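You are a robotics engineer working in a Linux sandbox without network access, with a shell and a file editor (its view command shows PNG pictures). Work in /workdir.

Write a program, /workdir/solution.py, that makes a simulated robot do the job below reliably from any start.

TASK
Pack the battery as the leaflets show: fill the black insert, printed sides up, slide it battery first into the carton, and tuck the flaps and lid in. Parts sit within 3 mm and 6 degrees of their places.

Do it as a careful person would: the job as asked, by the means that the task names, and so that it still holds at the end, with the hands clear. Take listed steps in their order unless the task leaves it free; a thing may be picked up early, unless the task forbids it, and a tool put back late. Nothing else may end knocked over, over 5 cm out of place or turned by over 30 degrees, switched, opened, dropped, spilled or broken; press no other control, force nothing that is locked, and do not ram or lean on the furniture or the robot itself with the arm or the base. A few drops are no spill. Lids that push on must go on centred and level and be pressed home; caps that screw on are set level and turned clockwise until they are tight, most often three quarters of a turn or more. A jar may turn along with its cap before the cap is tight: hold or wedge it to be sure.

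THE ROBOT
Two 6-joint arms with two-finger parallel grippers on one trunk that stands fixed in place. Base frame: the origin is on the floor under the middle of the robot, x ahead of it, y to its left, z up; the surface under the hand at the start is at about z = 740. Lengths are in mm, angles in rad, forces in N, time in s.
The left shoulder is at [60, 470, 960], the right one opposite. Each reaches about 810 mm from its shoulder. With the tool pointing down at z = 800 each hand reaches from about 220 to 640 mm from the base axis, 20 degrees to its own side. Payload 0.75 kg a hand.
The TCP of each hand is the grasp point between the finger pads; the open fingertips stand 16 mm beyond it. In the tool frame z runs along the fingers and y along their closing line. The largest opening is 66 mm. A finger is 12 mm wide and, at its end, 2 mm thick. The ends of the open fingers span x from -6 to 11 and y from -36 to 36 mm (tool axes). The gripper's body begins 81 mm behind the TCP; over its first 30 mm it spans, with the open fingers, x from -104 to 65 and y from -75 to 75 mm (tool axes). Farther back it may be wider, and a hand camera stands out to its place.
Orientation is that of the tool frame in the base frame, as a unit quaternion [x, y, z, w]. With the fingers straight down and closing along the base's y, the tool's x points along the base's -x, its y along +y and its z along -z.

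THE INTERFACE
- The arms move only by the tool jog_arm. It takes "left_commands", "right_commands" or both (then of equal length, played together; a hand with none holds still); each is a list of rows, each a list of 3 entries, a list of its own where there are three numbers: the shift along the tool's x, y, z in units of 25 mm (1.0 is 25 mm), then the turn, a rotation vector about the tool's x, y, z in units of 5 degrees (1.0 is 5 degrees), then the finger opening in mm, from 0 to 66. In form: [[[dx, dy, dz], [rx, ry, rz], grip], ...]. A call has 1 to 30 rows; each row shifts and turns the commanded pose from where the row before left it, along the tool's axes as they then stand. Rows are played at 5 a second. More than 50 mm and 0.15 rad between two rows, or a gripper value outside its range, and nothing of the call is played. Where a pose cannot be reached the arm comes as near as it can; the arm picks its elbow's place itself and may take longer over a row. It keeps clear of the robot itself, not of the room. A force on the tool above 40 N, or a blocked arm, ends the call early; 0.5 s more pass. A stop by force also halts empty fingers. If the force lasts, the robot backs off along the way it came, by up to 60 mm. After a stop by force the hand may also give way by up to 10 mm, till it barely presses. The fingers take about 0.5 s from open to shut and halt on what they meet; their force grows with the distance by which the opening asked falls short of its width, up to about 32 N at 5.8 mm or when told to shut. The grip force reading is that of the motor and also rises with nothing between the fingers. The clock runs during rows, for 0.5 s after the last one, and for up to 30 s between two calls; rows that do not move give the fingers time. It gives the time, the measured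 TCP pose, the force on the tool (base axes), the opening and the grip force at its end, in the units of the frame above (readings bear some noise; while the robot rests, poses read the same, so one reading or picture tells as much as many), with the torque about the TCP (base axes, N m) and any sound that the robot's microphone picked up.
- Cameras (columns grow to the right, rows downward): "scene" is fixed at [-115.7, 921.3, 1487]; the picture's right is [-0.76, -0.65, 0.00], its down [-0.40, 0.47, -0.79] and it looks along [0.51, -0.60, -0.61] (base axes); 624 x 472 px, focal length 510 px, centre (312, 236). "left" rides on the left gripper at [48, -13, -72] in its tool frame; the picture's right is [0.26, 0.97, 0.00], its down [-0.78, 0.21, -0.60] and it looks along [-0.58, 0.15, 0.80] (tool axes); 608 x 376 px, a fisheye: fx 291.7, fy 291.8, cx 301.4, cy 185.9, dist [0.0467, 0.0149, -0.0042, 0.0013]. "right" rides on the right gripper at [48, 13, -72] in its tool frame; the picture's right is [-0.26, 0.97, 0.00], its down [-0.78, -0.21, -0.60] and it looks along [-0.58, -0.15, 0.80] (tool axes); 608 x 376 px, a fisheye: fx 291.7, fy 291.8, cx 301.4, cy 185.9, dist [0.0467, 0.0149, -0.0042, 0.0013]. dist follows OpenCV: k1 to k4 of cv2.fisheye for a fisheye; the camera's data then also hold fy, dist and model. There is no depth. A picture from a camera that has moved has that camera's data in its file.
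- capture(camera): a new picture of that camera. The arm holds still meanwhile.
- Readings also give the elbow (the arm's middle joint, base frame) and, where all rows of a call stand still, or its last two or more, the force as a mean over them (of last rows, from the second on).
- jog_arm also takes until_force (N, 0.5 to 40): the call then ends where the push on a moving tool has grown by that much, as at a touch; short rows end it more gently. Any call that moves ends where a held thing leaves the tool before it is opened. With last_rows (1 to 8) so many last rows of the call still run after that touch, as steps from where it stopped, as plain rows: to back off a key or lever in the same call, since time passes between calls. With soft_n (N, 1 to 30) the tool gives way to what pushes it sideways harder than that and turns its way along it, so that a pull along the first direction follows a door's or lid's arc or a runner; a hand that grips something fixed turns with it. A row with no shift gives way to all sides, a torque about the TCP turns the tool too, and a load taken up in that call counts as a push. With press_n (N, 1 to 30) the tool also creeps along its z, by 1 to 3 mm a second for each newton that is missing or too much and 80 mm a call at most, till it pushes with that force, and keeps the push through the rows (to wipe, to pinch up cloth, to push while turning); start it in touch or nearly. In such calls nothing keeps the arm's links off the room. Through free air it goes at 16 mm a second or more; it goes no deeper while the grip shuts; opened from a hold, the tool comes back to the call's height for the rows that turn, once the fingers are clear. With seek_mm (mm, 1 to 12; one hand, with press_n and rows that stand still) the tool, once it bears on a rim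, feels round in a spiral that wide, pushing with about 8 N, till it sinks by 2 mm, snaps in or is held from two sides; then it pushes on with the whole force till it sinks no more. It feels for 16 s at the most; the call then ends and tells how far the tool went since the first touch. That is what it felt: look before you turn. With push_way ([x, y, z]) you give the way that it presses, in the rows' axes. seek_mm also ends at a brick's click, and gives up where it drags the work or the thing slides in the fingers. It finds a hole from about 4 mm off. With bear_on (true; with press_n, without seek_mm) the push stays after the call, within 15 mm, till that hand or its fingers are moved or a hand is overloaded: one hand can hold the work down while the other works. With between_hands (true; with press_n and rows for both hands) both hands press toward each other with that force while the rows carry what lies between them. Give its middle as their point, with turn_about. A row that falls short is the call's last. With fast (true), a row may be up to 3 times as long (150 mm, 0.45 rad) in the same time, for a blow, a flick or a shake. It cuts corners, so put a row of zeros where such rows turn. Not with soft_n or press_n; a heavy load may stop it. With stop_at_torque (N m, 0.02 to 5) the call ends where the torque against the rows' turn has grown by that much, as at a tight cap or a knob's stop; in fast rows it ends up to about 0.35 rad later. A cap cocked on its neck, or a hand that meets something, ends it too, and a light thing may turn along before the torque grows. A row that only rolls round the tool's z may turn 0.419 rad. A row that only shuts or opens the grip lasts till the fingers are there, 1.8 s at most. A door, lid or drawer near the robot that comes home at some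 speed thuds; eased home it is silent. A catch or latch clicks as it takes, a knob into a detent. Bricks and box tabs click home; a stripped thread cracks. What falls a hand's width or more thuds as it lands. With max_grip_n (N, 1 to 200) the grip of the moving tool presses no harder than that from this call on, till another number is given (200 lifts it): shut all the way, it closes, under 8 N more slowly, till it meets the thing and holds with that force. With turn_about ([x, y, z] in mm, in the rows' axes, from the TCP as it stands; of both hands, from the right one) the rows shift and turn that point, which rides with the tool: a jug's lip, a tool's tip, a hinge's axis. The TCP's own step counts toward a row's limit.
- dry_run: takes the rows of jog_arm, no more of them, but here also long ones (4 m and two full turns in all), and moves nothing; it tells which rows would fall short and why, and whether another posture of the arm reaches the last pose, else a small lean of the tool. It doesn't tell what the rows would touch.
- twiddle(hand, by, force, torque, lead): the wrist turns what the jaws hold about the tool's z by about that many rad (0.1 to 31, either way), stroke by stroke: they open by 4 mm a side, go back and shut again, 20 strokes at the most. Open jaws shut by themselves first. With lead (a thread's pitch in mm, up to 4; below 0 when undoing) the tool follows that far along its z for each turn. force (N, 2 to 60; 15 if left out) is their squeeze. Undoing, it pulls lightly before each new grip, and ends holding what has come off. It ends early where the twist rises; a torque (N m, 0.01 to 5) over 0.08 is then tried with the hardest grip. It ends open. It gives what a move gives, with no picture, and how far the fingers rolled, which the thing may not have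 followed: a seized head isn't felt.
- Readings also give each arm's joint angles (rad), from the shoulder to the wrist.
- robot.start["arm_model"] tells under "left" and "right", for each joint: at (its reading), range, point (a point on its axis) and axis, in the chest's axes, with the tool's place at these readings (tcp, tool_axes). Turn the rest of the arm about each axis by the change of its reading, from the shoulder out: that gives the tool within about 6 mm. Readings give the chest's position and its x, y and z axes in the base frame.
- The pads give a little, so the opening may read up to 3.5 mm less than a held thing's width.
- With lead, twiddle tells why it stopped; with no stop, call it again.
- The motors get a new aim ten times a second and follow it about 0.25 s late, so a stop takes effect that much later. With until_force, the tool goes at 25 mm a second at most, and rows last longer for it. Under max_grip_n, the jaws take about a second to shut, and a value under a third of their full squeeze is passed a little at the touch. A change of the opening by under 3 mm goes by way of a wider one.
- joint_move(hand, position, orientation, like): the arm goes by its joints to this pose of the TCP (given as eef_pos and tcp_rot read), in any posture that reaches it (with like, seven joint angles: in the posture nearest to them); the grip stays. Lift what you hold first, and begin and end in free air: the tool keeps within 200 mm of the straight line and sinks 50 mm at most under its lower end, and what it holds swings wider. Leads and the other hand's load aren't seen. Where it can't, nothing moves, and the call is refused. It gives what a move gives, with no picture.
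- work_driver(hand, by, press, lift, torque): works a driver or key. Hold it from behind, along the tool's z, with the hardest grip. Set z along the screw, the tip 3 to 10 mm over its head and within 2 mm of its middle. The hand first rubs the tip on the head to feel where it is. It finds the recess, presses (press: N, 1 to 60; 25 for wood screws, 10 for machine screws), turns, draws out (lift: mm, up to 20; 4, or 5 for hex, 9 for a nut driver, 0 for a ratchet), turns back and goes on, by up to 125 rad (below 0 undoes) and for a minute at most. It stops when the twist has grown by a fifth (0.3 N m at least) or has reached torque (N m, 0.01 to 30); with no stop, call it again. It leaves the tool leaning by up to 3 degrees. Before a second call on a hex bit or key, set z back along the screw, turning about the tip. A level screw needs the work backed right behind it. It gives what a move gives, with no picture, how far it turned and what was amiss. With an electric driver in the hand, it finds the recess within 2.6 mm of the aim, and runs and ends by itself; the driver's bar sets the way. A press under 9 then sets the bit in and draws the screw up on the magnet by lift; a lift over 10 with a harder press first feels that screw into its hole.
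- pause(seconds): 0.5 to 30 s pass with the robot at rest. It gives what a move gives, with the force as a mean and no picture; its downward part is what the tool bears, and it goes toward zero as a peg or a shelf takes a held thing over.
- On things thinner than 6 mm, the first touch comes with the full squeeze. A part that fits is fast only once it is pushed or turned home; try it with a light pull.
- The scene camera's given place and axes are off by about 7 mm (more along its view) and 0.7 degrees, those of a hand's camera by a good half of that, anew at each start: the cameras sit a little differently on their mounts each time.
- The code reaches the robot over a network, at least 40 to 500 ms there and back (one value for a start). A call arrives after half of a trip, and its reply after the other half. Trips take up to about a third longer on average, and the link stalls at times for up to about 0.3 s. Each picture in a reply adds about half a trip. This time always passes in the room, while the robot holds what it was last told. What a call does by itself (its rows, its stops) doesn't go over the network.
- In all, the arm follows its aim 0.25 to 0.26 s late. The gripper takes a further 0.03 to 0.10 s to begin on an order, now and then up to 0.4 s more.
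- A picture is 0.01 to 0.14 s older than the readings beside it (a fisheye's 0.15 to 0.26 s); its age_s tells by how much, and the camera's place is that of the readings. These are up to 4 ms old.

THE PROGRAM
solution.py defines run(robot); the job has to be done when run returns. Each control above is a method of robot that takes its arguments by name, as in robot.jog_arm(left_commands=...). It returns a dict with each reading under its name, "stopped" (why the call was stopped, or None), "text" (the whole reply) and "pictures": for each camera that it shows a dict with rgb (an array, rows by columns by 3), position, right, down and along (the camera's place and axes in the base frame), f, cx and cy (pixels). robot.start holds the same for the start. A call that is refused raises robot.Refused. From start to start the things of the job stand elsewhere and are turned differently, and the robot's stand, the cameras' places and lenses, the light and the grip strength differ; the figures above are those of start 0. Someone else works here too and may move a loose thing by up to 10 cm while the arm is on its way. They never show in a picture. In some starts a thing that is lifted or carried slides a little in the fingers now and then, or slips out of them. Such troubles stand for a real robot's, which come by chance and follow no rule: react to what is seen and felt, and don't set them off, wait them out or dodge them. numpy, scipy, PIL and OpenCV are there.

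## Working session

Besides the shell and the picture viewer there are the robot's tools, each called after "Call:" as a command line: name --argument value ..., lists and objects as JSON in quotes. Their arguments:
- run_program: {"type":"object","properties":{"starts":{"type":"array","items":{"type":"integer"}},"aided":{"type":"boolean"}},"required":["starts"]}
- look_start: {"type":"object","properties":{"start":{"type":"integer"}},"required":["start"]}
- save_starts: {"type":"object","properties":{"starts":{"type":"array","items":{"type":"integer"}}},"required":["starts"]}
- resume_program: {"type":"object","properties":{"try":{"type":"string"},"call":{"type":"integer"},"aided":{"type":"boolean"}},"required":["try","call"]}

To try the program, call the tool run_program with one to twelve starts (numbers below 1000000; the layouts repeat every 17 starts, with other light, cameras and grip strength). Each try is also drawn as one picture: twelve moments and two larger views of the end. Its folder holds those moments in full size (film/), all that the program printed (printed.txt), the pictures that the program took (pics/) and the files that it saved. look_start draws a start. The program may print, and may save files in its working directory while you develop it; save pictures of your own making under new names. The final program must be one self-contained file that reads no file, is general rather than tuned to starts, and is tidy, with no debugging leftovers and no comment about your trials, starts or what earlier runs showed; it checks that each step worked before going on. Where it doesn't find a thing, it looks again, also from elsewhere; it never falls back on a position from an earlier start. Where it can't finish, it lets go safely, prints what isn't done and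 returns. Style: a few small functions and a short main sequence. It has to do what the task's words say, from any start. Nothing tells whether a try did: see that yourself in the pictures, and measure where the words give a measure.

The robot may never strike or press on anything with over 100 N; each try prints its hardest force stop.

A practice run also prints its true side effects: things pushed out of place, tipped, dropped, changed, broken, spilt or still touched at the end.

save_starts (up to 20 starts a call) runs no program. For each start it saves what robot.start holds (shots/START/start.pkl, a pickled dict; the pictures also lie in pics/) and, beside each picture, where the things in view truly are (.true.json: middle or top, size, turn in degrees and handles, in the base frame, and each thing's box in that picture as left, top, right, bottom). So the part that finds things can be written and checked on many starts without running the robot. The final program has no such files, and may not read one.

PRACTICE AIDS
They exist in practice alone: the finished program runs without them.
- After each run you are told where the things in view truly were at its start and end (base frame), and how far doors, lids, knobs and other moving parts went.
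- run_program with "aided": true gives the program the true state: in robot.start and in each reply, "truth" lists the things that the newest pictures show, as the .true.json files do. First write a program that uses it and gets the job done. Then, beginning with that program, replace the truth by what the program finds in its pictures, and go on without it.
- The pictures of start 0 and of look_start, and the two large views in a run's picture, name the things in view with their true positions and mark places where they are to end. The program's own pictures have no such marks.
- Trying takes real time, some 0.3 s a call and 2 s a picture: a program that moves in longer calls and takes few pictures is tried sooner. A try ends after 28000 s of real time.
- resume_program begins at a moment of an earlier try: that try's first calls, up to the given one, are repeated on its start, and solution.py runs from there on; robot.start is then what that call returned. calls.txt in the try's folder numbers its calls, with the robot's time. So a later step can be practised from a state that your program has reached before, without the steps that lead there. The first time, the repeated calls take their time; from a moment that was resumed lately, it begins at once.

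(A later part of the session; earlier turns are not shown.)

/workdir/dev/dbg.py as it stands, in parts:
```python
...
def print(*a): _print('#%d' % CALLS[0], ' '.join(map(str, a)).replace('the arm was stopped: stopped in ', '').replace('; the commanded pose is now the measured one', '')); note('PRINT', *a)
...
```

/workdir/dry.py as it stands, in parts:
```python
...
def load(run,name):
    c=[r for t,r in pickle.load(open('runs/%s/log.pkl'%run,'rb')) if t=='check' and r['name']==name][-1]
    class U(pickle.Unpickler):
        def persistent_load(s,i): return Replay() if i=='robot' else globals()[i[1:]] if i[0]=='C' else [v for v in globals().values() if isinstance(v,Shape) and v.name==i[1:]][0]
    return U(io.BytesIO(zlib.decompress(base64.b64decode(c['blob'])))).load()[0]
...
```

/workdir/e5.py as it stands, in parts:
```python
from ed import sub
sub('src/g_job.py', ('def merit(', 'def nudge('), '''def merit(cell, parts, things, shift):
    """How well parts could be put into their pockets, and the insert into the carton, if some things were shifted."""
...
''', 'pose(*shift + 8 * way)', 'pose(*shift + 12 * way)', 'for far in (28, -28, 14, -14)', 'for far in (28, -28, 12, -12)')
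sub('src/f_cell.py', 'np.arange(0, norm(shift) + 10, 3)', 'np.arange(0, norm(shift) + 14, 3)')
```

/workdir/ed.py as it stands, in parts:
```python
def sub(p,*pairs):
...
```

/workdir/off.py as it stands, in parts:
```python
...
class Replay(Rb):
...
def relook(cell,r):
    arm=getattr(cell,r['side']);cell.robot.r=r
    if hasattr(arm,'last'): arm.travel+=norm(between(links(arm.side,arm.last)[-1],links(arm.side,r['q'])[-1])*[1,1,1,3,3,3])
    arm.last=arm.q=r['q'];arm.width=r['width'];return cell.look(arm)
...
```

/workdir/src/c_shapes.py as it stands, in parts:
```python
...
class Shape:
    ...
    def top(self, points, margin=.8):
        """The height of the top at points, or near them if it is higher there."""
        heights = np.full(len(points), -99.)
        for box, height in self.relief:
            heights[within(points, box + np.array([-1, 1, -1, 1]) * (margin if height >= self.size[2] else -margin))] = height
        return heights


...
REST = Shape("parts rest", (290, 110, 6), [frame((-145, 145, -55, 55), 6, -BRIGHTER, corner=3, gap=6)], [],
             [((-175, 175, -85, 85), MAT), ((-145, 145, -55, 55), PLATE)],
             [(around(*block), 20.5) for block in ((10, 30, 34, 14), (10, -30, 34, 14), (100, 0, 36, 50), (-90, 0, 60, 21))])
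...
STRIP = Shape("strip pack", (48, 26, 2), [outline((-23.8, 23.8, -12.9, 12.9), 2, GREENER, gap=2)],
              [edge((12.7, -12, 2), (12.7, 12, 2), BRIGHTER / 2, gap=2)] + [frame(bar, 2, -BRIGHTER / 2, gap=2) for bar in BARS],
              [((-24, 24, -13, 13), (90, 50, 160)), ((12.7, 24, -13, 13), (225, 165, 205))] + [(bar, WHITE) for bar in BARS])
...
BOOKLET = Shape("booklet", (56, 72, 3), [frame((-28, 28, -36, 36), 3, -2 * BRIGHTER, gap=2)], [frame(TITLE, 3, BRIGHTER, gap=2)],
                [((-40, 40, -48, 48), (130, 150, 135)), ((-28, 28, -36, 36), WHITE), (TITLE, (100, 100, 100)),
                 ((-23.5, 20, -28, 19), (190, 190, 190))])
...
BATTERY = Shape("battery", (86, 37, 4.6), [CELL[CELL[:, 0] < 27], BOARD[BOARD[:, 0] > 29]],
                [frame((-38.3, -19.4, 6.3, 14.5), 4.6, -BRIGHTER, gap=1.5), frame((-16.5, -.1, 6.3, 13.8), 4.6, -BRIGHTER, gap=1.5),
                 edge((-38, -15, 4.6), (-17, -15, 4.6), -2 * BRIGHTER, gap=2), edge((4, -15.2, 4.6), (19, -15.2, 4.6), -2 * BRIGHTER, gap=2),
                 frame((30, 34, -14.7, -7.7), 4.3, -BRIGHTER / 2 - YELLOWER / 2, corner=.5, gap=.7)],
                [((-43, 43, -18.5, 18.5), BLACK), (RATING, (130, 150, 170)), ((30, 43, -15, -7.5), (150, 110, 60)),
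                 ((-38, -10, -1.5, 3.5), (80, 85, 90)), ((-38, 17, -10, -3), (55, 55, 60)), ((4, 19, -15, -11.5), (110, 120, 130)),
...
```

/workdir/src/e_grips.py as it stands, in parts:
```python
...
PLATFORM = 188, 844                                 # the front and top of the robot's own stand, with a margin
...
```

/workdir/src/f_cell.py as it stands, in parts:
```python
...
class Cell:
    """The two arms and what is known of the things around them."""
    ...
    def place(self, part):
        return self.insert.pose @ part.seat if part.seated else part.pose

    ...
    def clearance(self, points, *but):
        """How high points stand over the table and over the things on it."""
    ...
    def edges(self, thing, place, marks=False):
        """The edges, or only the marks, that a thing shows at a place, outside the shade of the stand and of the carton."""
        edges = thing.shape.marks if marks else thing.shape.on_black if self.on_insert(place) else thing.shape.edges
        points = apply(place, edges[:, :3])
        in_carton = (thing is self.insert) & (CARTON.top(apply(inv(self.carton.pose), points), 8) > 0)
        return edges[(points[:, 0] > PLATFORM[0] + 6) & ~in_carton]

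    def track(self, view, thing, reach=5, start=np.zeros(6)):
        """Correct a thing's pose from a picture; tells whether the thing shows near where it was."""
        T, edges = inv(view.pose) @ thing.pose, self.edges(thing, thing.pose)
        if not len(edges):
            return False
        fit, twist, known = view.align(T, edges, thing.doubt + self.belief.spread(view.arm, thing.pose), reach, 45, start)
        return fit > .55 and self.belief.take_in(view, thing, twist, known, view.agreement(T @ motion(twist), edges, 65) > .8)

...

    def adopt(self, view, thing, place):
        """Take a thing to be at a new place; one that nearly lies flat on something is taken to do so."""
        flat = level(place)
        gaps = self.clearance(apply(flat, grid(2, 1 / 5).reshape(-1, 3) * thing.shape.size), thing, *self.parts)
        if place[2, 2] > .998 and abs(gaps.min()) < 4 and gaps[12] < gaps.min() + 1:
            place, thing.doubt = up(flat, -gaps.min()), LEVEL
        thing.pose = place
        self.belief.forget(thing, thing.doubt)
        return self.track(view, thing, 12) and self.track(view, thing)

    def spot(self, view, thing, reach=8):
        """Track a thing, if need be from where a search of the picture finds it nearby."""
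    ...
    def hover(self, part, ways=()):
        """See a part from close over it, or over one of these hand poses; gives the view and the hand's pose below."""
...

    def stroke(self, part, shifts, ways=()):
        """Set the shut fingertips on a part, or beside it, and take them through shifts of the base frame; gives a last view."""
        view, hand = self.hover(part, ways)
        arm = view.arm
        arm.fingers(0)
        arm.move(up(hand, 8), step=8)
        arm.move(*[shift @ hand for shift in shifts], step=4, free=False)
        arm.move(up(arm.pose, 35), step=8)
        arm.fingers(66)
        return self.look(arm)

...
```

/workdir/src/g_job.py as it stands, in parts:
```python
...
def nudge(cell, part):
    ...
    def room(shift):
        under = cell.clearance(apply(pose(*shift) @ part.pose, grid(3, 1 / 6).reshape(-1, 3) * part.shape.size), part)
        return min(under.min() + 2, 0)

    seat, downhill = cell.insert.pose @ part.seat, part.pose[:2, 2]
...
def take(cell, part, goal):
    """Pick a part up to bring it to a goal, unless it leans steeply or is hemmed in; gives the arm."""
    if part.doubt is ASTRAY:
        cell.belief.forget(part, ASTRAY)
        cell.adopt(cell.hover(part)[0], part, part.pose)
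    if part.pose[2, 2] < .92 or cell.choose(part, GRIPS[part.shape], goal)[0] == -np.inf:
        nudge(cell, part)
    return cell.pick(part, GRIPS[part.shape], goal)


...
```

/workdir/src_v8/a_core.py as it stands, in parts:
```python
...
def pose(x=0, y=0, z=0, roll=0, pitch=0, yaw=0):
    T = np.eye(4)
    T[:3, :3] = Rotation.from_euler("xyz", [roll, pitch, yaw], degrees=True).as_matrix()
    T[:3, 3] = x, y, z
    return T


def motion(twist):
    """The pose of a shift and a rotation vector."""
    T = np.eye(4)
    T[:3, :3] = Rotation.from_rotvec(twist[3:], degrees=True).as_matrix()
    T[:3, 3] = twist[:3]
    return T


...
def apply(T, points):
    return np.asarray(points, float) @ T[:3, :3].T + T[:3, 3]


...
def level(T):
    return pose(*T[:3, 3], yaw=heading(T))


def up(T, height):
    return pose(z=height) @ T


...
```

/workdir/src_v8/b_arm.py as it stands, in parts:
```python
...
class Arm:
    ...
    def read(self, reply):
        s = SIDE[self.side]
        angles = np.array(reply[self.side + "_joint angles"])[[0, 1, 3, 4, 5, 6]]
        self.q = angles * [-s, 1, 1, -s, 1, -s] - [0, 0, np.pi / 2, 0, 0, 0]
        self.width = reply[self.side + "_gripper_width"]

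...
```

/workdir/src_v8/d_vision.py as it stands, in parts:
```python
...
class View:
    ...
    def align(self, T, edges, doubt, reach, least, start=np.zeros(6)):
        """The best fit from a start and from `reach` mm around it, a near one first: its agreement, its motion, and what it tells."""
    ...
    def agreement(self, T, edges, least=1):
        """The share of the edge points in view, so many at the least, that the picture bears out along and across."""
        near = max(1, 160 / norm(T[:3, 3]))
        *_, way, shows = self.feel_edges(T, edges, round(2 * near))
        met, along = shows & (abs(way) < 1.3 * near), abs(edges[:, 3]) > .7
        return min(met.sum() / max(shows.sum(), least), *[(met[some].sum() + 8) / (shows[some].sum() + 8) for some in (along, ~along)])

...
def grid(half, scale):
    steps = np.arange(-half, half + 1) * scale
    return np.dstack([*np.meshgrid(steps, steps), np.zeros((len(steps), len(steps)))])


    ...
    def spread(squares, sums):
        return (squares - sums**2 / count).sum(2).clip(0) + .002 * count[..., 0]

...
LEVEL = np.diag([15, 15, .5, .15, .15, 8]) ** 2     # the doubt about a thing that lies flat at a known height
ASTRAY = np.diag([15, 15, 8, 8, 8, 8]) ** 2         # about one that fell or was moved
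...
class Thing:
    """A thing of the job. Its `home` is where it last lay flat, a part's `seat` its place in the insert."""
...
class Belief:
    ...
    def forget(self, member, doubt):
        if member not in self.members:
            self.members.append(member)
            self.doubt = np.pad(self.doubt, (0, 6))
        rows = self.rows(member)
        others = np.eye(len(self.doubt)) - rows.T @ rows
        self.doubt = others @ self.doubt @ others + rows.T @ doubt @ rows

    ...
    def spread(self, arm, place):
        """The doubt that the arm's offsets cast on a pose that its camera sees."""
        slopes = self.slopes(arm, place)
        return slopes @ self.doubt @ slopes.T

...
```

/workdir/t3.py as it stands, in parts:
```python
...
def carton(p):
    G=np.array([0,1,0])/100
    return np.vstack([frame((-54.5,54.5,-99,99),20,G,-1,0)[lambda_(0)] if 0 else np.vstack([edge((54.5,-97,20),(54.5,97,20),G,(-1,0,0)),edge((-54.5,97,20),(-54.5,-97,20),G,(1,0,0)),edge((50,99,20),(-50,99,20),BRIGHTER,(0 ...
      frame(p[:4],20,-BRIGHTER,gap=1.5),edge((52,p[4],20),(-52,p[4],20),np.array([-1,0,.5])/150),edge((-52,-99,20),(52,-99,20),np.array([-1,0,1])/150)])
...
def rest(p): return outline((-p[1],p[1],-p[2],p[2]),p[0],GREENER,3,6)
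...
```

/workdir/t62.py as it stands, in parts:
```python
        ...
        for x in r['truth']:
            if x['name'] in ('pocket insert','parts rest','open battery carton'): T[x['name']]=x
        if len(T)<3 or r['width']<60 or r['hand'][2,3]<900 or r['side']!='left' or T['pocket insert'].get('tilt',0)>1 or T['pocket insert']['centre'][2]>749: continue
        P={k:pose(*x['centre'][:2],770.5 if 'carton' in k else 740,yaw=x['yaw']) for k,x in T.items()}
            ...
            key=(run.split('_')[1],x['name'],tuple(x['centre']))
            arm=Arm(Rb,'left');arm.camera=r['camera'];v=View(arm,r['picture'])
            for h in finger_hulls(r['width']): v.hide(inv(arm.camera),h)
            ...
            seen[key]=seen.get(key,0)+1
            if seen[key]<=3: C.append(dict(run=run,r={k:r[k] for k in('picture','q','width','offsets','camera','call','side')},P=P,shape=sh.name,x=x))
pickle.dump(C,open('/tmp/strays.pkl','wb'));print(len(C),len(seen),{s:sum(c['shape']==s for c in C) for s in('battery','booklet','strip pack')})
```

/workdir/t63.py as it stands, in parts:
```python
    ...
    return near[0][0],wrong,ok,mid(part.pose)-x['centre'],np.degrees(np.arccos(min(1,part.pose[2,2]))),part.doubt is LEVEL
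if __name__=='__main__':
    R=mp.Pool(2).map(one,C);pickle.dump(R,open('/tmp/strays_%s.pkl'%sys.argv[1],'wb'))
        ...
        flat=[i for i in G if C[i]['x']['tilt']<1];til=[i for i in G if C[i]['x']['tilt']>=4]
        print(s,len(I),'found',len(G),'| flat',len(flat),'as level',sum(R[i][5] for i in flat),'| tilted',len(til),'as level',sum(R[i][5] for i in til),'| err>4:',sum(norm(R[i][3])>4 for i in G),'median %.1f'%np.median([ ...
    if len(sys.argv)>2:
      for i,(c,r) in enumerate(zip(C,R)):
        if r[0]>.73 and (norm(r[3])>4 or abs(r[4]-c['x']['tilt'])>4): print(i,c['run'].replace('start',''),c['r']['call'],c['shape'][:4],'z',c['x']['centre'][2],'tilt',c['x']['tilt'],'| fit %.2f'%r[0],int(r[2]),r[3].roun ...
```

View /workdir/v/a.png

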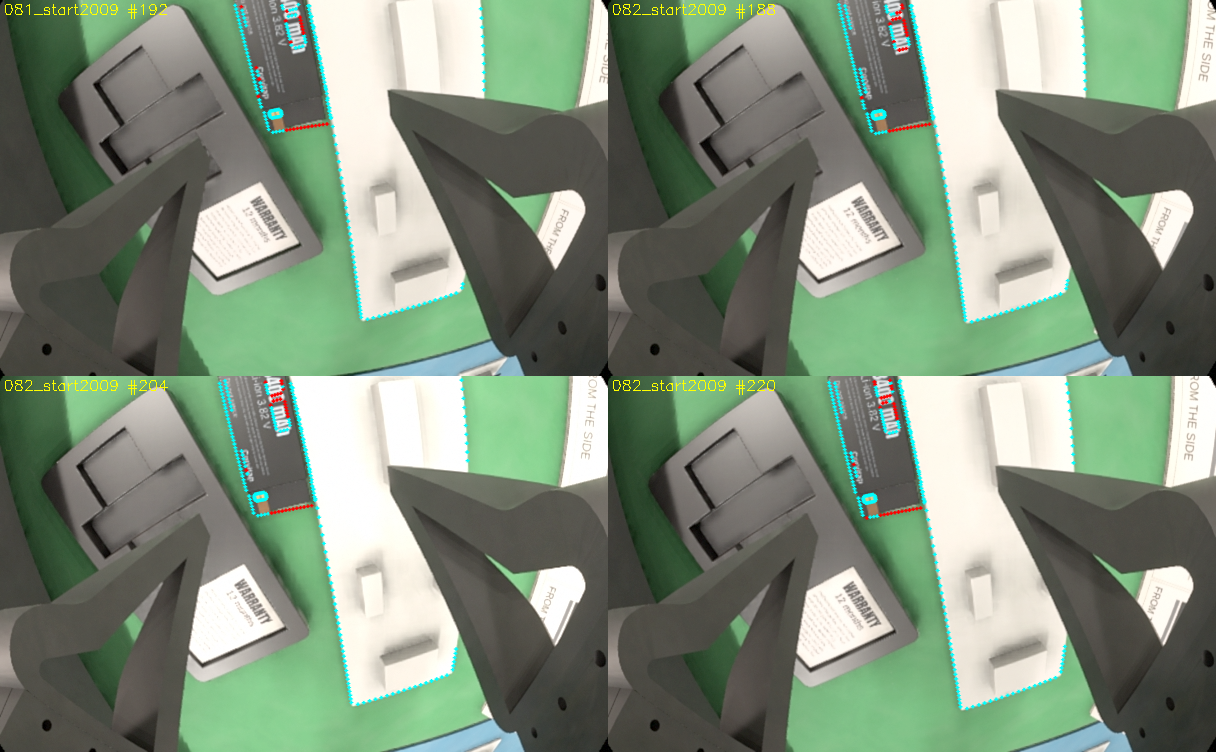

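```bash
cd /workdir && sed -e "s/r\['hand'\]\[2,3\]<900 or r\['side'\]!='left'/not 770<r['hand'][2,3]<850/; s/arm=Arm(Rb,'left')/arm=Arm(Rb,r['side'])/; s/sh)<.85/sh)<.6/; s#/tmp/strays.pkl#/tmp/near.pkl#; s/seen\[key\]<=3/seen[key]<=4/" t62.py > t67.py && python3 t67.py && python3 t62.py && cat > t68.py <<'E'
# bench: sight + adopt on near pictures of strays, from a disturbed pose
from off import *
import sys,multiprocessing as mp
C=pickle.load(open('/tmp/near.pkl','rb'));SH={s.name:s for s in(STRIP,BOOKLET,BATTERY)}
def one(i):
    c=C[i];rng=np.random.default_rng(i)
    cell=Cell(Replay());r=c['r'];arm=getattr(cell,r['side']);arm.offsets=r['offsets'].copy();arm.camera=r['camera'];arm.camera_doubt=np.eye(6)*1e-4
    cell.belief.forget(arm,np.eye(6)*.006**2)
    for th,k in((cell.insert,'pocket insert'),(cell.rest,'parts rest'),(cell.carton,'open battery carton')):
        th.pose=c['P'][k];cell.belief.forget(th,np.diag([.4,.4,.1,.1,.1,.4])**2)
    view=relook(cell,r)
    for th in(cell.insert,cell.rest): cell.track(view,th,8)
    x=c['x'];sh=SH[c['shape']];part=Thing(sh,pose(*x['centre']-np.array([0,0,sh.size[2]/2]),yaw=x['yaw'])@motion(np.r_[rng.normal(0,1.2,2),rng.uniform(-2,6),rng.normal(0,4,2),rng.normal()]),pose())
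    cell.parts=[part];part.doubt=ASTRAY;cell.belief.forget(part,ASTRAY)
    ok=cell.spot(view,part) and cell.adopt(view,part,part.pose)
    return view.agreement(inv(view.pose)@part.pose,cell.edges(part,part.pose),45),ok,apply(part.pose,[0,0,sh.size[2]/2])-x['centre'],np.degrees(np.arccos(min(1,part.pose[2,2]))),part.doubt is LEVEL
if __name__=='__main__':
    R=mp.Pool(2).map(one,range(len(C)))
    for s in SH:
        I=[i for i,c in enumerate(C) if c['shape']==s];G=[i for i in I if R[i][1]]
        flat=[i for i in G if C[i]['x']['tilt']<1];til=[i for i in G if C[i]['x']['tilt']>=4]
        print(s,len(I),'found',len(G),'| flat',len(flat),'as level',sum(R[i][4] for i in flat),'| tilted',len(til),'as level',sum(R[i][4] for i in til),'| err>4:',sum(norm(R[i][2])>4 for i in G),'median %.1f'%np.median([norm(R[i][2]) for i in G]))
    if len(sys.argv)>1:
      for i,(c,r) in enumerate(zip(C,R)):
        if not r[1] or norm(r[2])>4 or abs(r[3]-c['x']['tilt'])>4: print(i,c['run'].replace('start',''),c['r']['call'],c['shape'][:4],'z',c['x']['centre'][2],'tilt',c['x']['tilt'],'| fit %.2f'%r[0],int(r[1]),r[2].round(0),'%.0f'%r[3],'L' if r[4] else '')
E
python3 t68.py; python3 t63.py a; python3 - <<'E'
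from ed import sub
f='src/f_cell.py'
sub(f,'''        """The edges, or only the marks, that a thing shows at a place, outside the shade of the stand and of the carton."""
''','''        """The edges, or only the marks, of a thing at a place, but for those under the stand, in the carton or by the rest's rim."""
''')
sub(f,'''        return edges[(points[:, 0] > PLATFORM[0] + 6) & ~in_carton]
''','''        outer, inner = (REST.top(apply(inv(self.rest.pose), points), margin) > 0 for margin in (4.5, -4.5))
        by_rim = (thing in self.parts) & outer & ~inner
        return edges[(points[:, 0] > PLATFORM[0] + 6) & ~in_carton & ~by_rim]
''')
E
echo; python3 t68.py v; python3 t63.py b v
```

```text
378 146 {'battery': 148, 'booklet': 82, 'strip pack': 148}
73 47 {'battery': 19, 'booklet': 18, 'strip pack': 36}
strip pack 148 found 142 | flat 56 as level 32 | tilted 86 as level 0 | err>4: 25 median 1.6
booklet 82 found 81 | flat 36 as level 14 | tilted 45 as level 0 | err>4: 16 median 1.3
battery 148 found 147 | flat 89 as level 81 | tilted 58 as level 0 | err>4: 8 median 1.6
strip pack 36 found 27 | flat 5 as level 3 | tilted 22 as level 2 | err>4: 4 median 1.9
booklet 18 found 12 | flat 5 as level 3 | tilted 7 as level 0 | err>4: 0 median 1.2
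battery 19 found 16 | flat 7 as level 2 | tilted 9 as level 0 | err>4: 5 median 1.4

strip pack 148 found 141 | flat 56 as level 31 | tilted 85 as level 0 | err>4: 26 median 1.6
booklet 82 found 81 | flat 36 as level 14 | tilted 45 as level 0 | err>4: 16 median 1.3
battery 148 found 147 | flat 90 as level 78 | tilted 57 as level 0 | err>4: 6 median 1.6
20 046_24 186 batt z 754.0 tilt 20 | fit 0.86 1 [0. 1. 1.] 14 
27 049_34 348 stri z 751.0 tilt 18 | fit 1.00 1 [1. 1. 2.] 13 
28 049_34 350 stri z 751.0 tilt 18 | fit 1.00 1 [1. 1. 2.] 13 
43 049_34 540 batt z 756.0 tilt 26 | fit 0.91 1 [ 1. -6.  2.] 24 
45 049_35 62 stri z 747.0 tilt 0 | fit 0.89 1 [1. 0. 4.] 5 
46 049_35 64 stri z 747.0 tilt 0 | fit 0.88 1 [1. 0. 3.] 5 
48 049_35 91 stri z 755.0 tilt 40 | fit 0.21 0 [2. 0. 2.] 6 
70 049_39 40 stri z 747.0 tilt 0 | fit 1.00 1 [ -1. -13.   0.] 0 L
71 049_39 42 stri z 747.0 tilt 0 | fit 0.94 1 [ 1. -5.  0.] 0 L
83 049_41 155 stri z 748.0 tilt 0 | fit 0.24 0 [-1.  2.  3.] 4 
89 056_41 284 stri z 748.0 tilt 0 | fit 0.10 0 [-0.  1.  4.] 4 
91 056_41 286 stri z 748.0 tilt 0 | fit 0.14 0 [ 1. -0.  5.] 3 
93 056_41 288 stri z 748.0 tilt 0 | fit 0.08 0 [-1. -1.  2.] 3 
103 058_34 493 batt z 757.0 tilt 27 | fit 0.77 1 [-0. -3. -6.] 25 
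121 062_43 83 stri z 751.0 tilt 20 | fit 1.00 1 [0. 1. 2.] 14 
128 062_43 110 stri z 751.0 tilt 19 | fit 1.00 1 [-14. -25.   6.] 6 
135 062_44 160 book z 755.0 tilt 0 | fit 1.00 1 [1. 1. 4.] 5 
141 062_45 90 stri z 750.0 tilt 25 | fit 0.18 0 [ 2.  1. -2.] 3 
179 062_46 274 batt z 748.0 tilt 0 | fit 0.93 1 [ 1. -1.  1.] 5 
180 062_46 280 batt z 748.0 tilt 0 | fit 0.90 1 [ 2. -0.  2.] 5 
183 062_46 299 batt z 748.0 tilt 0 | fit 0.94 1 [ 1. -1.  2.] 5 
189 062_47 72 stri z 755.0 tilt 0 | fit 1.00 1 [4. 2. 6.] 1 
196 062_48 199 book z 761.0 tilt 0 | fit 0.97 1 [ 4. -1.  5.] 1 
197 062_49 96 stri z 761.0 tilt 0 | fit 1.00 1 [0. 1. 4.] 3 
202 062_49 293 batt z 746.0 tilt 8 | fit 0.86 1 [-1.  0.  2.] 13 
206 065_46 207 batt z 748.0 tilt 0 | fit 0.93 1 [ 1. -6.  0.] 0 L
218 066_45 96 stri z 750.0 tilt 21 | fit 0.80 1 [ 1.  6. -0.] 22 
226 069_42 359 batt z 753.0 tilt 5 | fit 0.77 1 [ 1. -1.  6.] 9 
227 069_42 361 batt z 753.0 tilt 5 | fit 0.80 1 [ 2. -4.  8.] 9 
229 069_42 374 batt z 753.0 tilt 5 | fit 0.95 1 [ 1.  5. 11.] 10 
245 070_61 40 stri z 747.0 tilt 0 | fit 1.00 1 [ 9. -5.  0.] 0 L
246 070_61 42 stri z 747.0 tilt 0 | fit 1.00 1 [ 5. -3. -0.] 2 
247 070_61 65 stri z 754.0 tilt 14 | fit 1.00 1 [ 8. -4.  1.] 17 
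248 070_61 67 stri z 754.0 tilt 14 | fit 1.00 1 [ 9. -5.  1.] 15 
249 070_61 69 stri z 754.0 tilt 14 | fit 1.00 1 [10. -4.  1.] 15 
251 070_61 100 stri z 747.0 tilt 0 | fit 1.00 1 [ 9. -4.  0.] 0 L
252 070_61 195 book z 752.0 tilt 7 | fit 0.98 1 [11. -5.  0.] 7 
253 070_61 202 book z 752.0 tilt 7 | fit 1.00 1 [ 9. -3.  0.] 7 
254 070_61 208 book z 752.0 tilt 7 | fit 0.98 1 [11. -3. -0.] 6 
255 070_61 214 book z 752.0 tilt 7 | fit 1.00 1 [10. -2.  0.] 7 
256 070_61 220 book z 752.0 tilt 7 | fit 0.97 1 [11. -2.  1.] 7 
257 070_61 226 book z 752.0 tilt 7 | fit 0.98 1 [11. -1. -0.] 7 
258 070_61 232 book z 752.0 tilt 7 | fit 0.97 1 [11. -2.  0.] 7 
259 070_61 238 book z 752.0 tilt 7 | fit 1.00 1 [ 9. -1.  0.] 7 
260 070_61 244 book z 752.0 tilt 7 | fit 0.98 1 [10. -1. -0.] 7 
261 070_61 250 book z 752.0 tilt 7 | fit 1.00 1 [ 9. -1.  0.] 8 
262 070_61 256 book z 752.0 tilt 7 | fit 0.97 1 [10. -1. -0.] 7 
263 070_61 262 book z 752.0 tilt 7 | fit 1.00 1 [ 9.  0. -0.] 7 
268 070_62 55 stri z 761.0 tilt 0 | fit 1.00 1 [11.  0.  1.] 1 
269 070_62 59 stri z 761.0 tilt 0 | fit 1.00 1 [11.  1.  1.] 1 
271 070_62 68 stri z 761.0 tilt 0 | fit 1.00 1 [ 1. -0.  1.] 7 
273 070_62 87 stri z 761.0 tilt 0 | fit 1.00 1 [ 1. -1.  1.] 5 
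274 070_62 94 stri z 761.0 tilt 0 | fit 1.00 1 [ 1. -1.  1.] 5 
311 070_66 370 book z 755.0 tilt 0 | fit 0.89 1 [10.  1.  1.] 0 L
314 070_66 512 batt z 742.0 tilt 0 | fit 0.96 1 [-1.  0.  2.] 6 
315 070_67 78 stri z 755.0 tilt 0 | fit 0.92 1 [12.  1.  0.] 0 L
316 070_67 80 stri z 755.0 tilt 0 | fit 0.92 1 [12.  1.  0.] 0 L
321 070_67 112 stri z 755.0 tilt 0 | fit 0.98 1 [12. 11.  0.] 0 L
322 070_67 237 batt z 742.0 tilt 0 | fit 0.94 1 [1. 0. 2.] 5 
323 071_61 41 stri z 754.0 tilt 35 | fit 1.00 1 [ 9. -7.  2.] 32 
324 071_61 43 stri z 754.0 tilt 35 | fit 1.00 1 [ 4. -4. -3.] 30 
325 071_61 61 stri z 754.0 tilt 13 | fit 1.00 1 [ 8. -3.  0.] 14 
326 071_61 63 stri z 754.0 tilt 13 | fit 1.00 1 [ 9. -3.  0.] 14 
327 071_61 65 stri z 754.0 tilt 13 | fit 1.00 1 [10. -3.  1.] 14 
329 071_61 109 stri z 754.0 tilt 35 | fit 0.99 1 [-1. -4. -3.] 34 
330 071_61 195 stri z 747.0 tilt 0 | fit 1.00 1 [ 0. -3. -1.] 5 
331 071_61 201 stri z 747.0 tilt 0 | fit 1.00 1 [11. -5.  3.] 3 
333 071_61 205 stri z 747.0 tilt 0 | fit 1.00 1 [ 4. -2.  2.] 1 
340 071_64 322 book z 761.0 tilt 0 | fit 0.01 0 [ 2. -1.  4.] 4 
341 071_64 324 book z 761.0 tilt 0 | fit 0.68 1 [3. 3. 9.] 11 
344 071_66 127 stri z 741.0 tilt 0 | fit 1.00 1 [0. 2. 4.] 1 
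351 071_66 309 batt z 742.0 tilt 0 | fit 0.94 1 [0. 0. 3.] 5 
354 077_1028 208 batt z 756.0 tilt 24 | fit 0.16 0 [-2.  1. -0.] 6 
360 077_1036 129 stri z 755.0 tilt 39 | fit 0.55 0 [-3.  3.  3.] 6 
365 080_2009 192 batt z 742.0 tilt 0 | fit 0.90 1 [-0.  0.  2.] 6 
366 080_2009 210 batt z 742.0 tilt 0 | fit 0.92 1 [-0.  0.  2.] 6 
367 080_2009 224 batt z 742.0 tilt 0 | fit 0.95 1 [ 0. -0.  2.] 6 
371 081_2009 187 batt z 742.0 tilt 0 | fit 0.89 1 [-1.  1.  3.] 6 
372 081_2009 192 batt z 742.0 tilt 0 | fit 0.95 1 [-1.  1.  2.] 5 
377 081_2009 240 batt z 742.0 tilt 0 | fit 0.93 1 [-0.  0. -2.] 5 
strip pack 36 found 27 | flat 5 as level 3 | tilted 22 as level 2 | err>4: 4 median 1.9
booklet 18 found 12 | flat 5 as level 3 | tilted 7 as level 0 | err>4: 0 median 1.2
battery 19 found 18 | flat 9 as level 5 | tilted 9 as level 0 | err>4: 0 median 1.1
15 049_40 130 stri z 753.0 tilt 11 | fit 0.96 1 [0. 0. 0.] 5 
24 059_35 60 stri z 747.0 tilt 0 | fit 0.95 1 [1. 1. 6.] 4 
25 062_43 81 stri z 751.0 tilt 20 | fit 1.00 1 [ 0.  1. -0.] 15 
31 062_45 169 stri z 747.0 tilt 8 | fit 1.00 1 [-0. -0. -3.] 1 
32 062_45 189 stri z 747.0 tilt 8 | fit 1.00 1 [-0. -0. -3.] 1 
33 062_45 209 stri z 747.0 tilt 8 | fit 1.00 1 [ 0. -0. -3.] 1 
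34 062_45 229 stri z 747.0 tilt 8 | fit 1.00 1 [ 0. -0. -3.] 2 
35 062_45 249 stri z 747.0 tilt 8 | fit 1.00 1 [ 0. -0. -3.] 1 
36 062_45 269 stri z 747.0 tilt 7 | fit 1.00 1 [-0. -0. -3.] 1 
37 062_45 289 stri z 747.0 tilt 7 | fit 1.00 1 [-0. -1. -3.] 1 
38 062_45 309 stri z 747.0 tilt 7 | fit 1.00 1 [-0. -1. -2.] 0 L
39 062_45 349 stri z 747.0 tilt 7 | fit 1.00 1 [-1.  0. -2.] 0 L
45 070_60 238 batt z 748.0 tilt 0 | fit 0.98 1 [-1.  1. -2.] 5 
47 070_61 95 stri z 747.0 tilt 0 | fit 1.00 1 [ 4. -3.  7.] 7 
53 070_67 74 stri z 755.0 tilt 0 | fit 1.00 1 [ 8. -1. -0.] 0 L
56 071_61 119 stri z 754.0 tilt 35 | fit 0.83 1 [  1.  -1. -10.] 13 
68 080_2009 187 batt z 742.0 tilt 0 | fit 0.89 1 [-0.  0.  3.] 5 
70 081_2009 201 batt z 742.0 tilt 0 | fit 0.93 1 [-1.  1.  2.] 7 
71 081_2009 203 batt z 742.0 tilt 0 | fit 0.84 1 [-1.  0.  0.] 4 
```

```bash
cd /workdir && python3 - <<'E'
from ed import sub
f='src/f_cell.py'
sub(f,'''one that nearly lies flat on something is taken to do so''','''it lies flat if it nearly seems to, the more so with nothing to lean on''')
sub(f,'''        if place[2, 2] > .998 and abs(gaps.min()) < 4''','''        if place[2, 2] > (.988 if np.ptp(gaps) < 1 else .998) and abs(gaps.min()) < 4.5''')
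E
python3 t68.py v | grep -v "07[01]_6.*\[ *-\?\(1[0-9]\|[4-9]\)\." | grep "L$\|found"; python3 t63.py b v | grep "L$\|found"
```

```text
strip pack 148 found 141 | flat 56 as level 34 | tilted 85 as level 3 | err>4: 25 median 1.6
booklet 82 found 81 | flat 36 as level 15 | tilted 45 as level 0 | err>4: 15 median 1.3
battery 148 found 147 | flat 90 as level 90 | tilted 57 as level 1 | err>4: 6 median 1.5
70 049_39 40 stri z 747.0 tilt 0 | fit 1.00 1 [ -1. -13.   0.] 0 L
71 049_39 42 stri z 747.0 tilt 0 | fit 0.94 1 [ 1. -5.  0.] 0 L
159 062_45 294 stri z 747.0 tilt 7 | fit 0.92 1 [-1. -1. -2.] 0 L
199 062_49 128 stri z 747.0 tilt 7 | fit 0.96 1 [ 1. -0. -1.] 0 L
200 062_49 134 stri z 747.0 tilt 7 | fit 0.94 1 [ 1.  0. -1.] 0 L
201 062_49 290 batt z 746.0 tilt 8 | fit 0.66 1 [-1. -0. -4.] 0 L
206 065_46 207 batt z 748.0 tilt 0 | fit 0.93 1 [ 1. -6.  0.] 0 L
strip pack 36 found 27 | flat 5 as level 4 | tilted 22 as level 2 | err>4: 3 median 1.9
booklet 18 found 12 | flat 5 as level 3 | tilted 7 as level 0 | err>4: 0 median 1.2
battery 19 found 18 | flat 9 as level 9 | tilted 9 as level 1 | err>4: 0 median 1.1
38 062_45 309 stri z 747.0 tilt 7 | fit 1.00 1 [-0. -1. -2.] 0 L
39 062_45 349 stri z 747.0 tilt 7 | fit 1.00 1 [-1.  0. -2.] 0 L
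41 062_49 279 batt z 746.0 tilt 8 | fit 0.82 1 [-1.  0. -4.] 0 L
53 070_67 74 stri z 755.0 tilt 0 | fit 1.00 1 [ 8. -1. -0.] 0 L
```

```bash
cd /workdir && python3 - <<'E'
from ed import sub
f='src/f_cell.py'
s=open(f).read();a=s.index('    def adopt(');b=s.index('        thing.pose = place\n        self.belief.forget(thing, thing.doubt)')
s=s[:a]+'''    def adopt(self, view, thing, place):
        """Take a thing to be at a new place, and to lie flat there if it can and the picture fits that about as well."""
        gaps = self.clearance(apply(level(place), grid(2, 1 / 5).reshape(-1, 3) * thing.shape.size), thing, *self.parts)
        if place[2, 2] > (.988 if np.ptp(gaps) < 1 else .998) and abs(gaps.min()) < 4.5 and gaps[12] < gaps.min() + 1:
            flat, edges = up(level(place), -gaps.min()), self.edges(thing, place)
            fit = view.align(inv(view.pose) @ flat, edges, LEVEL + self.belief.spread(view.arm, flat), 4, 45)[0]
            if fit > view.agreement(inv(view.pose) @ place, edges, 45) - .05:
                place, thing.doubt = flat, LEVEL
'''+s[b:]
open(f,'w').write(s)
E
python3 t68.py v | grep -v "07[01]_6.*\[ *-\?\(1[0-9]\|[4-9]\)\." | grep "L$\|found\|batt z 74[28]"; python3 t63.py b v | grep "L$\|found\|batt"
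```

```text
strip pack 148 found 141 | flat 56 as level 30 | tilted 85 as level 1 | err>4: 26 median 1.7
booklet 82 found 81 | flat 36 as level 15 | tilted 45 as level 0 | err>4: 15 median 1.3
battery 148 found 147 | flat 90 as level 76 | tilted 57 as level 0 | err>4: 6 median 1.5
70 049_39 40 stri z 747.0 tilt 0 | fit 1.00 1 [ -1. -13.   0.] 0 L
71 049_39 42 stri z 747.0 tilt 0 | fit 0.94 1 [ 1. -5.  0.] 0 L
199 062_49 128 stri z 747.0 tilt 7 | fit 0.96 1 [ 1. -0. -1.] 0 L
206 065_46 207 batt z 748.0 tilt 0 | fit 0.93 1 [ 1. -6.  0.] 0 L
371 081_2009 187 batt z 742.0 tilt 0 | fit 0.89 1 [-1.  1.  3.] 6 
strip pack 36 found 27 | flat 5 as level 4 | tilted 22 as level 2 | err>4: 3 median 1.9
booklet 18 found 12 | flat 5 as level 3 | tilted 7 as level 0 | err>4: 0 median 1.2
battery 19 found 18 | flat 9 as level 9 | tilted 9 as level 1 | err>4: 0 median 1.1
38 062_45 309 stri z 747.0 tilt 7 | fit 1.00 1 [-0. -1. -2.] 0 L
39 062_45 349 stri z 747.0 tilt 7 | fit 1.00 1 [-1.  0. -2.] 0 L
41 062_49 279 batt z 746.0 tilt 8 | fit 0.82 1 [-1.  0. -4.] 0 L
53 070_67 74 stri z 755.0 tilt 0 | fit 1.00 1 [ 8. -1. -0.] 0 L
```

```bash
cd /workdir && python3 - <<'E'
from ed import sub
sub('src/g_job.py','''    if part.doubt is ASTRAY:
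        cell.belief.forget(part, ASTRAY)
        cell.adopt(cell.hover(part)[0], part, part.pose)
''','''    if part.grips_tried:
        cell.inspect(part)
''')
sub('src/f_cell.py','''    def stroke(self''','''    def inspect(self, part):
        """Find anew, from near by, how a part lies."""
        part.doubt = ASTRAY
        self.belief.forget(part, ASTRAY)
        self.adopt(self.hover(part)[0], part, part.pose)

    def stroke(self''')
E
python3 multi.py r4.py 080_2009:trouble1 080_2009:trouble2
```

```text
080_start2009 165 292.1
080_start2009 180 332.1
```

Call:
resume_program --try "080_start2009" --call 180 --aided true

```text
start 2009: the program ran to its end; ended at 466 s after 73 calls; force stops 0; side effects: none; picture: runs/083_start2009/film.png
truly, at the start (base frame, mm): pocket insert middle [255.0, 59.0, 747.0], turned -95.0 degrees; replacement battery middle [392.0, 47.0, 762.0], turned -79.0 degrees; warranty booklet middle [430.0, -139.0, 761.0], turned -79.0 degrees; adhesive strip pack middle [383.0, -57.0, 761.0], turned -79.0 degrees; adhesive strip pack middle [441.0, -45.0, 761.0], turned -79.0 degrees; open battery carton middle [320.0, 340.0, 780.0], turned 180.0 degrees; dust flap middle [376.0, 232.0, 781.0], turned to 105.0 degrees (shut 0.0, open 150.0); tuck tongue middle [320.0, 216.0, 768.0], turned to 80.0 degrees (shut -20.0, open 90.0); dust flap middle [264.0, 232.0, 781.0], turned to 105.0 degrees (shut 0.0, open 150.0); carton lid middle [320.0, 231.0, 769.0], turned to 100.0 degrees (shut 0.0, open 175.0); parts rest middle [410.0, -41.0, 750.0], turned -79.0 degrees; leaflet middle [672.0, -74.0, 873.0], turned -90.0 degrees
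truly, at the end (base frame, mm): pocket insert middle [266.0, -21.0, 747.0], turned -67.0 degrees; replacement battery middle [250.0, 15.0, 749.0], turned -67.0 degrees; warranty booklet middle [286.0, -67.0, 749.0], turned -68.0 degrees; open battery carton middle [320.0, 340.0, 780.0], turned 180.0 degrees; parts rest middle [418.0, -42.0, 750.0], turned -81.0 degrees; tuck tongue middle [320.0, 216.0, 768.0], turned to 80.0 degrees (shut -20.0, open 90.0); dust flap middle [264.0, 232.0, 781.0], turned to 105.0 degrees (shut 0.0, open 150.0); carton lid middle [320.0, 231.0, 769.0], turned to 100.0 degrees (shut 0.0, open 175.0); leaflet middle [655.0, 375.0, 873.0], turned -82.0 degrees; leaflet middle [672.0, -74.0, 873.0], turned -90.0 degrees; folded red t-shirt middle [370.0, 798.0, 769.0], turned -89.0 degrees; folded grey t-shirt middle [366.0, 788.0, 749.0], turned -91.0 degrees
truly, parts that move: dust flap turns from 0 (shut) to 150 (open) degrees: 105 at the start, 105 to 105 on the way, 105 at the end; tuck tongue turns from -20 (shut) to 90 (open) degrees: 80 at the start, 80 to 80 on the way, 80 at the end; dust flap turns from 0 (shut) to 150 (open) degrees: 105 at the start, 105 to 105 on the way, 105 at the end; carton lid turns from 0 (shut) to 175 (open) degrees: 100 at the start, 100 to 100 on the way, 100 at the end; dust flap turns from 0 (shut) to 150 (open) degrees: 105 at the start, 105 to 105 on the way, 105 at the end
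stroked 2 [-6.21 39.51] insert [266.0, -21.0, 747.0] -67.0 0 | batt [-66.  92.   2.] y-14 t0 | book [50.  0.  9.] y-1 t0
#197 Trying again: the battery had to be nudged
stroked 2 [-10.03  61.18] insert [266.0, -21.0, 747.0] -67.0 0 | batt [-117.  104.    2.] y-14 t0 | book [50.  0.  9.] y-1 t0
#215 Trying again: the battery had to be nudged
#251 filled
end insert [266.0, -21.0, 747.0] -67.0 0 | batt [-39.  -1.   9.] y0 t0 | book [50.  0.  9.] y-1 t0
```

```bash
cd /workdir && python3 - <<'E'
from ed import sub
sub('src/g_job.py','''        under = cell.clearance(apply(pose(*shift) @ part.pose, grid(3, 1 / 6).reshape(-1, 3) * part.shape.size), part)
        return min(under.min() + 2, 0)
''','''        farthest = pose(*shift + 8 * shift / norm(shift)) @ part.pose
        return min(0, 2 + cell.clearance(apply(farthest, grid(3, 1 / 6).reshape(-1, 3) * part.shape.size), part).min())
''')
E
python3 build.py z2.py; python3 -c "print([(n,n%17) for n in range(2023,2040)])"
```

```text
[(2023, 0), (2024, 1), (2025, 2), (2026, 3), (2027, 4), (2028, 5), (2029, 6), (2030, 7), (2031, 8), (2032, 9), (2033, 10), (2034, 11), (2035, 12), (2036, 13), (2037, 14), (2038, 15), (2039, 16)]
```

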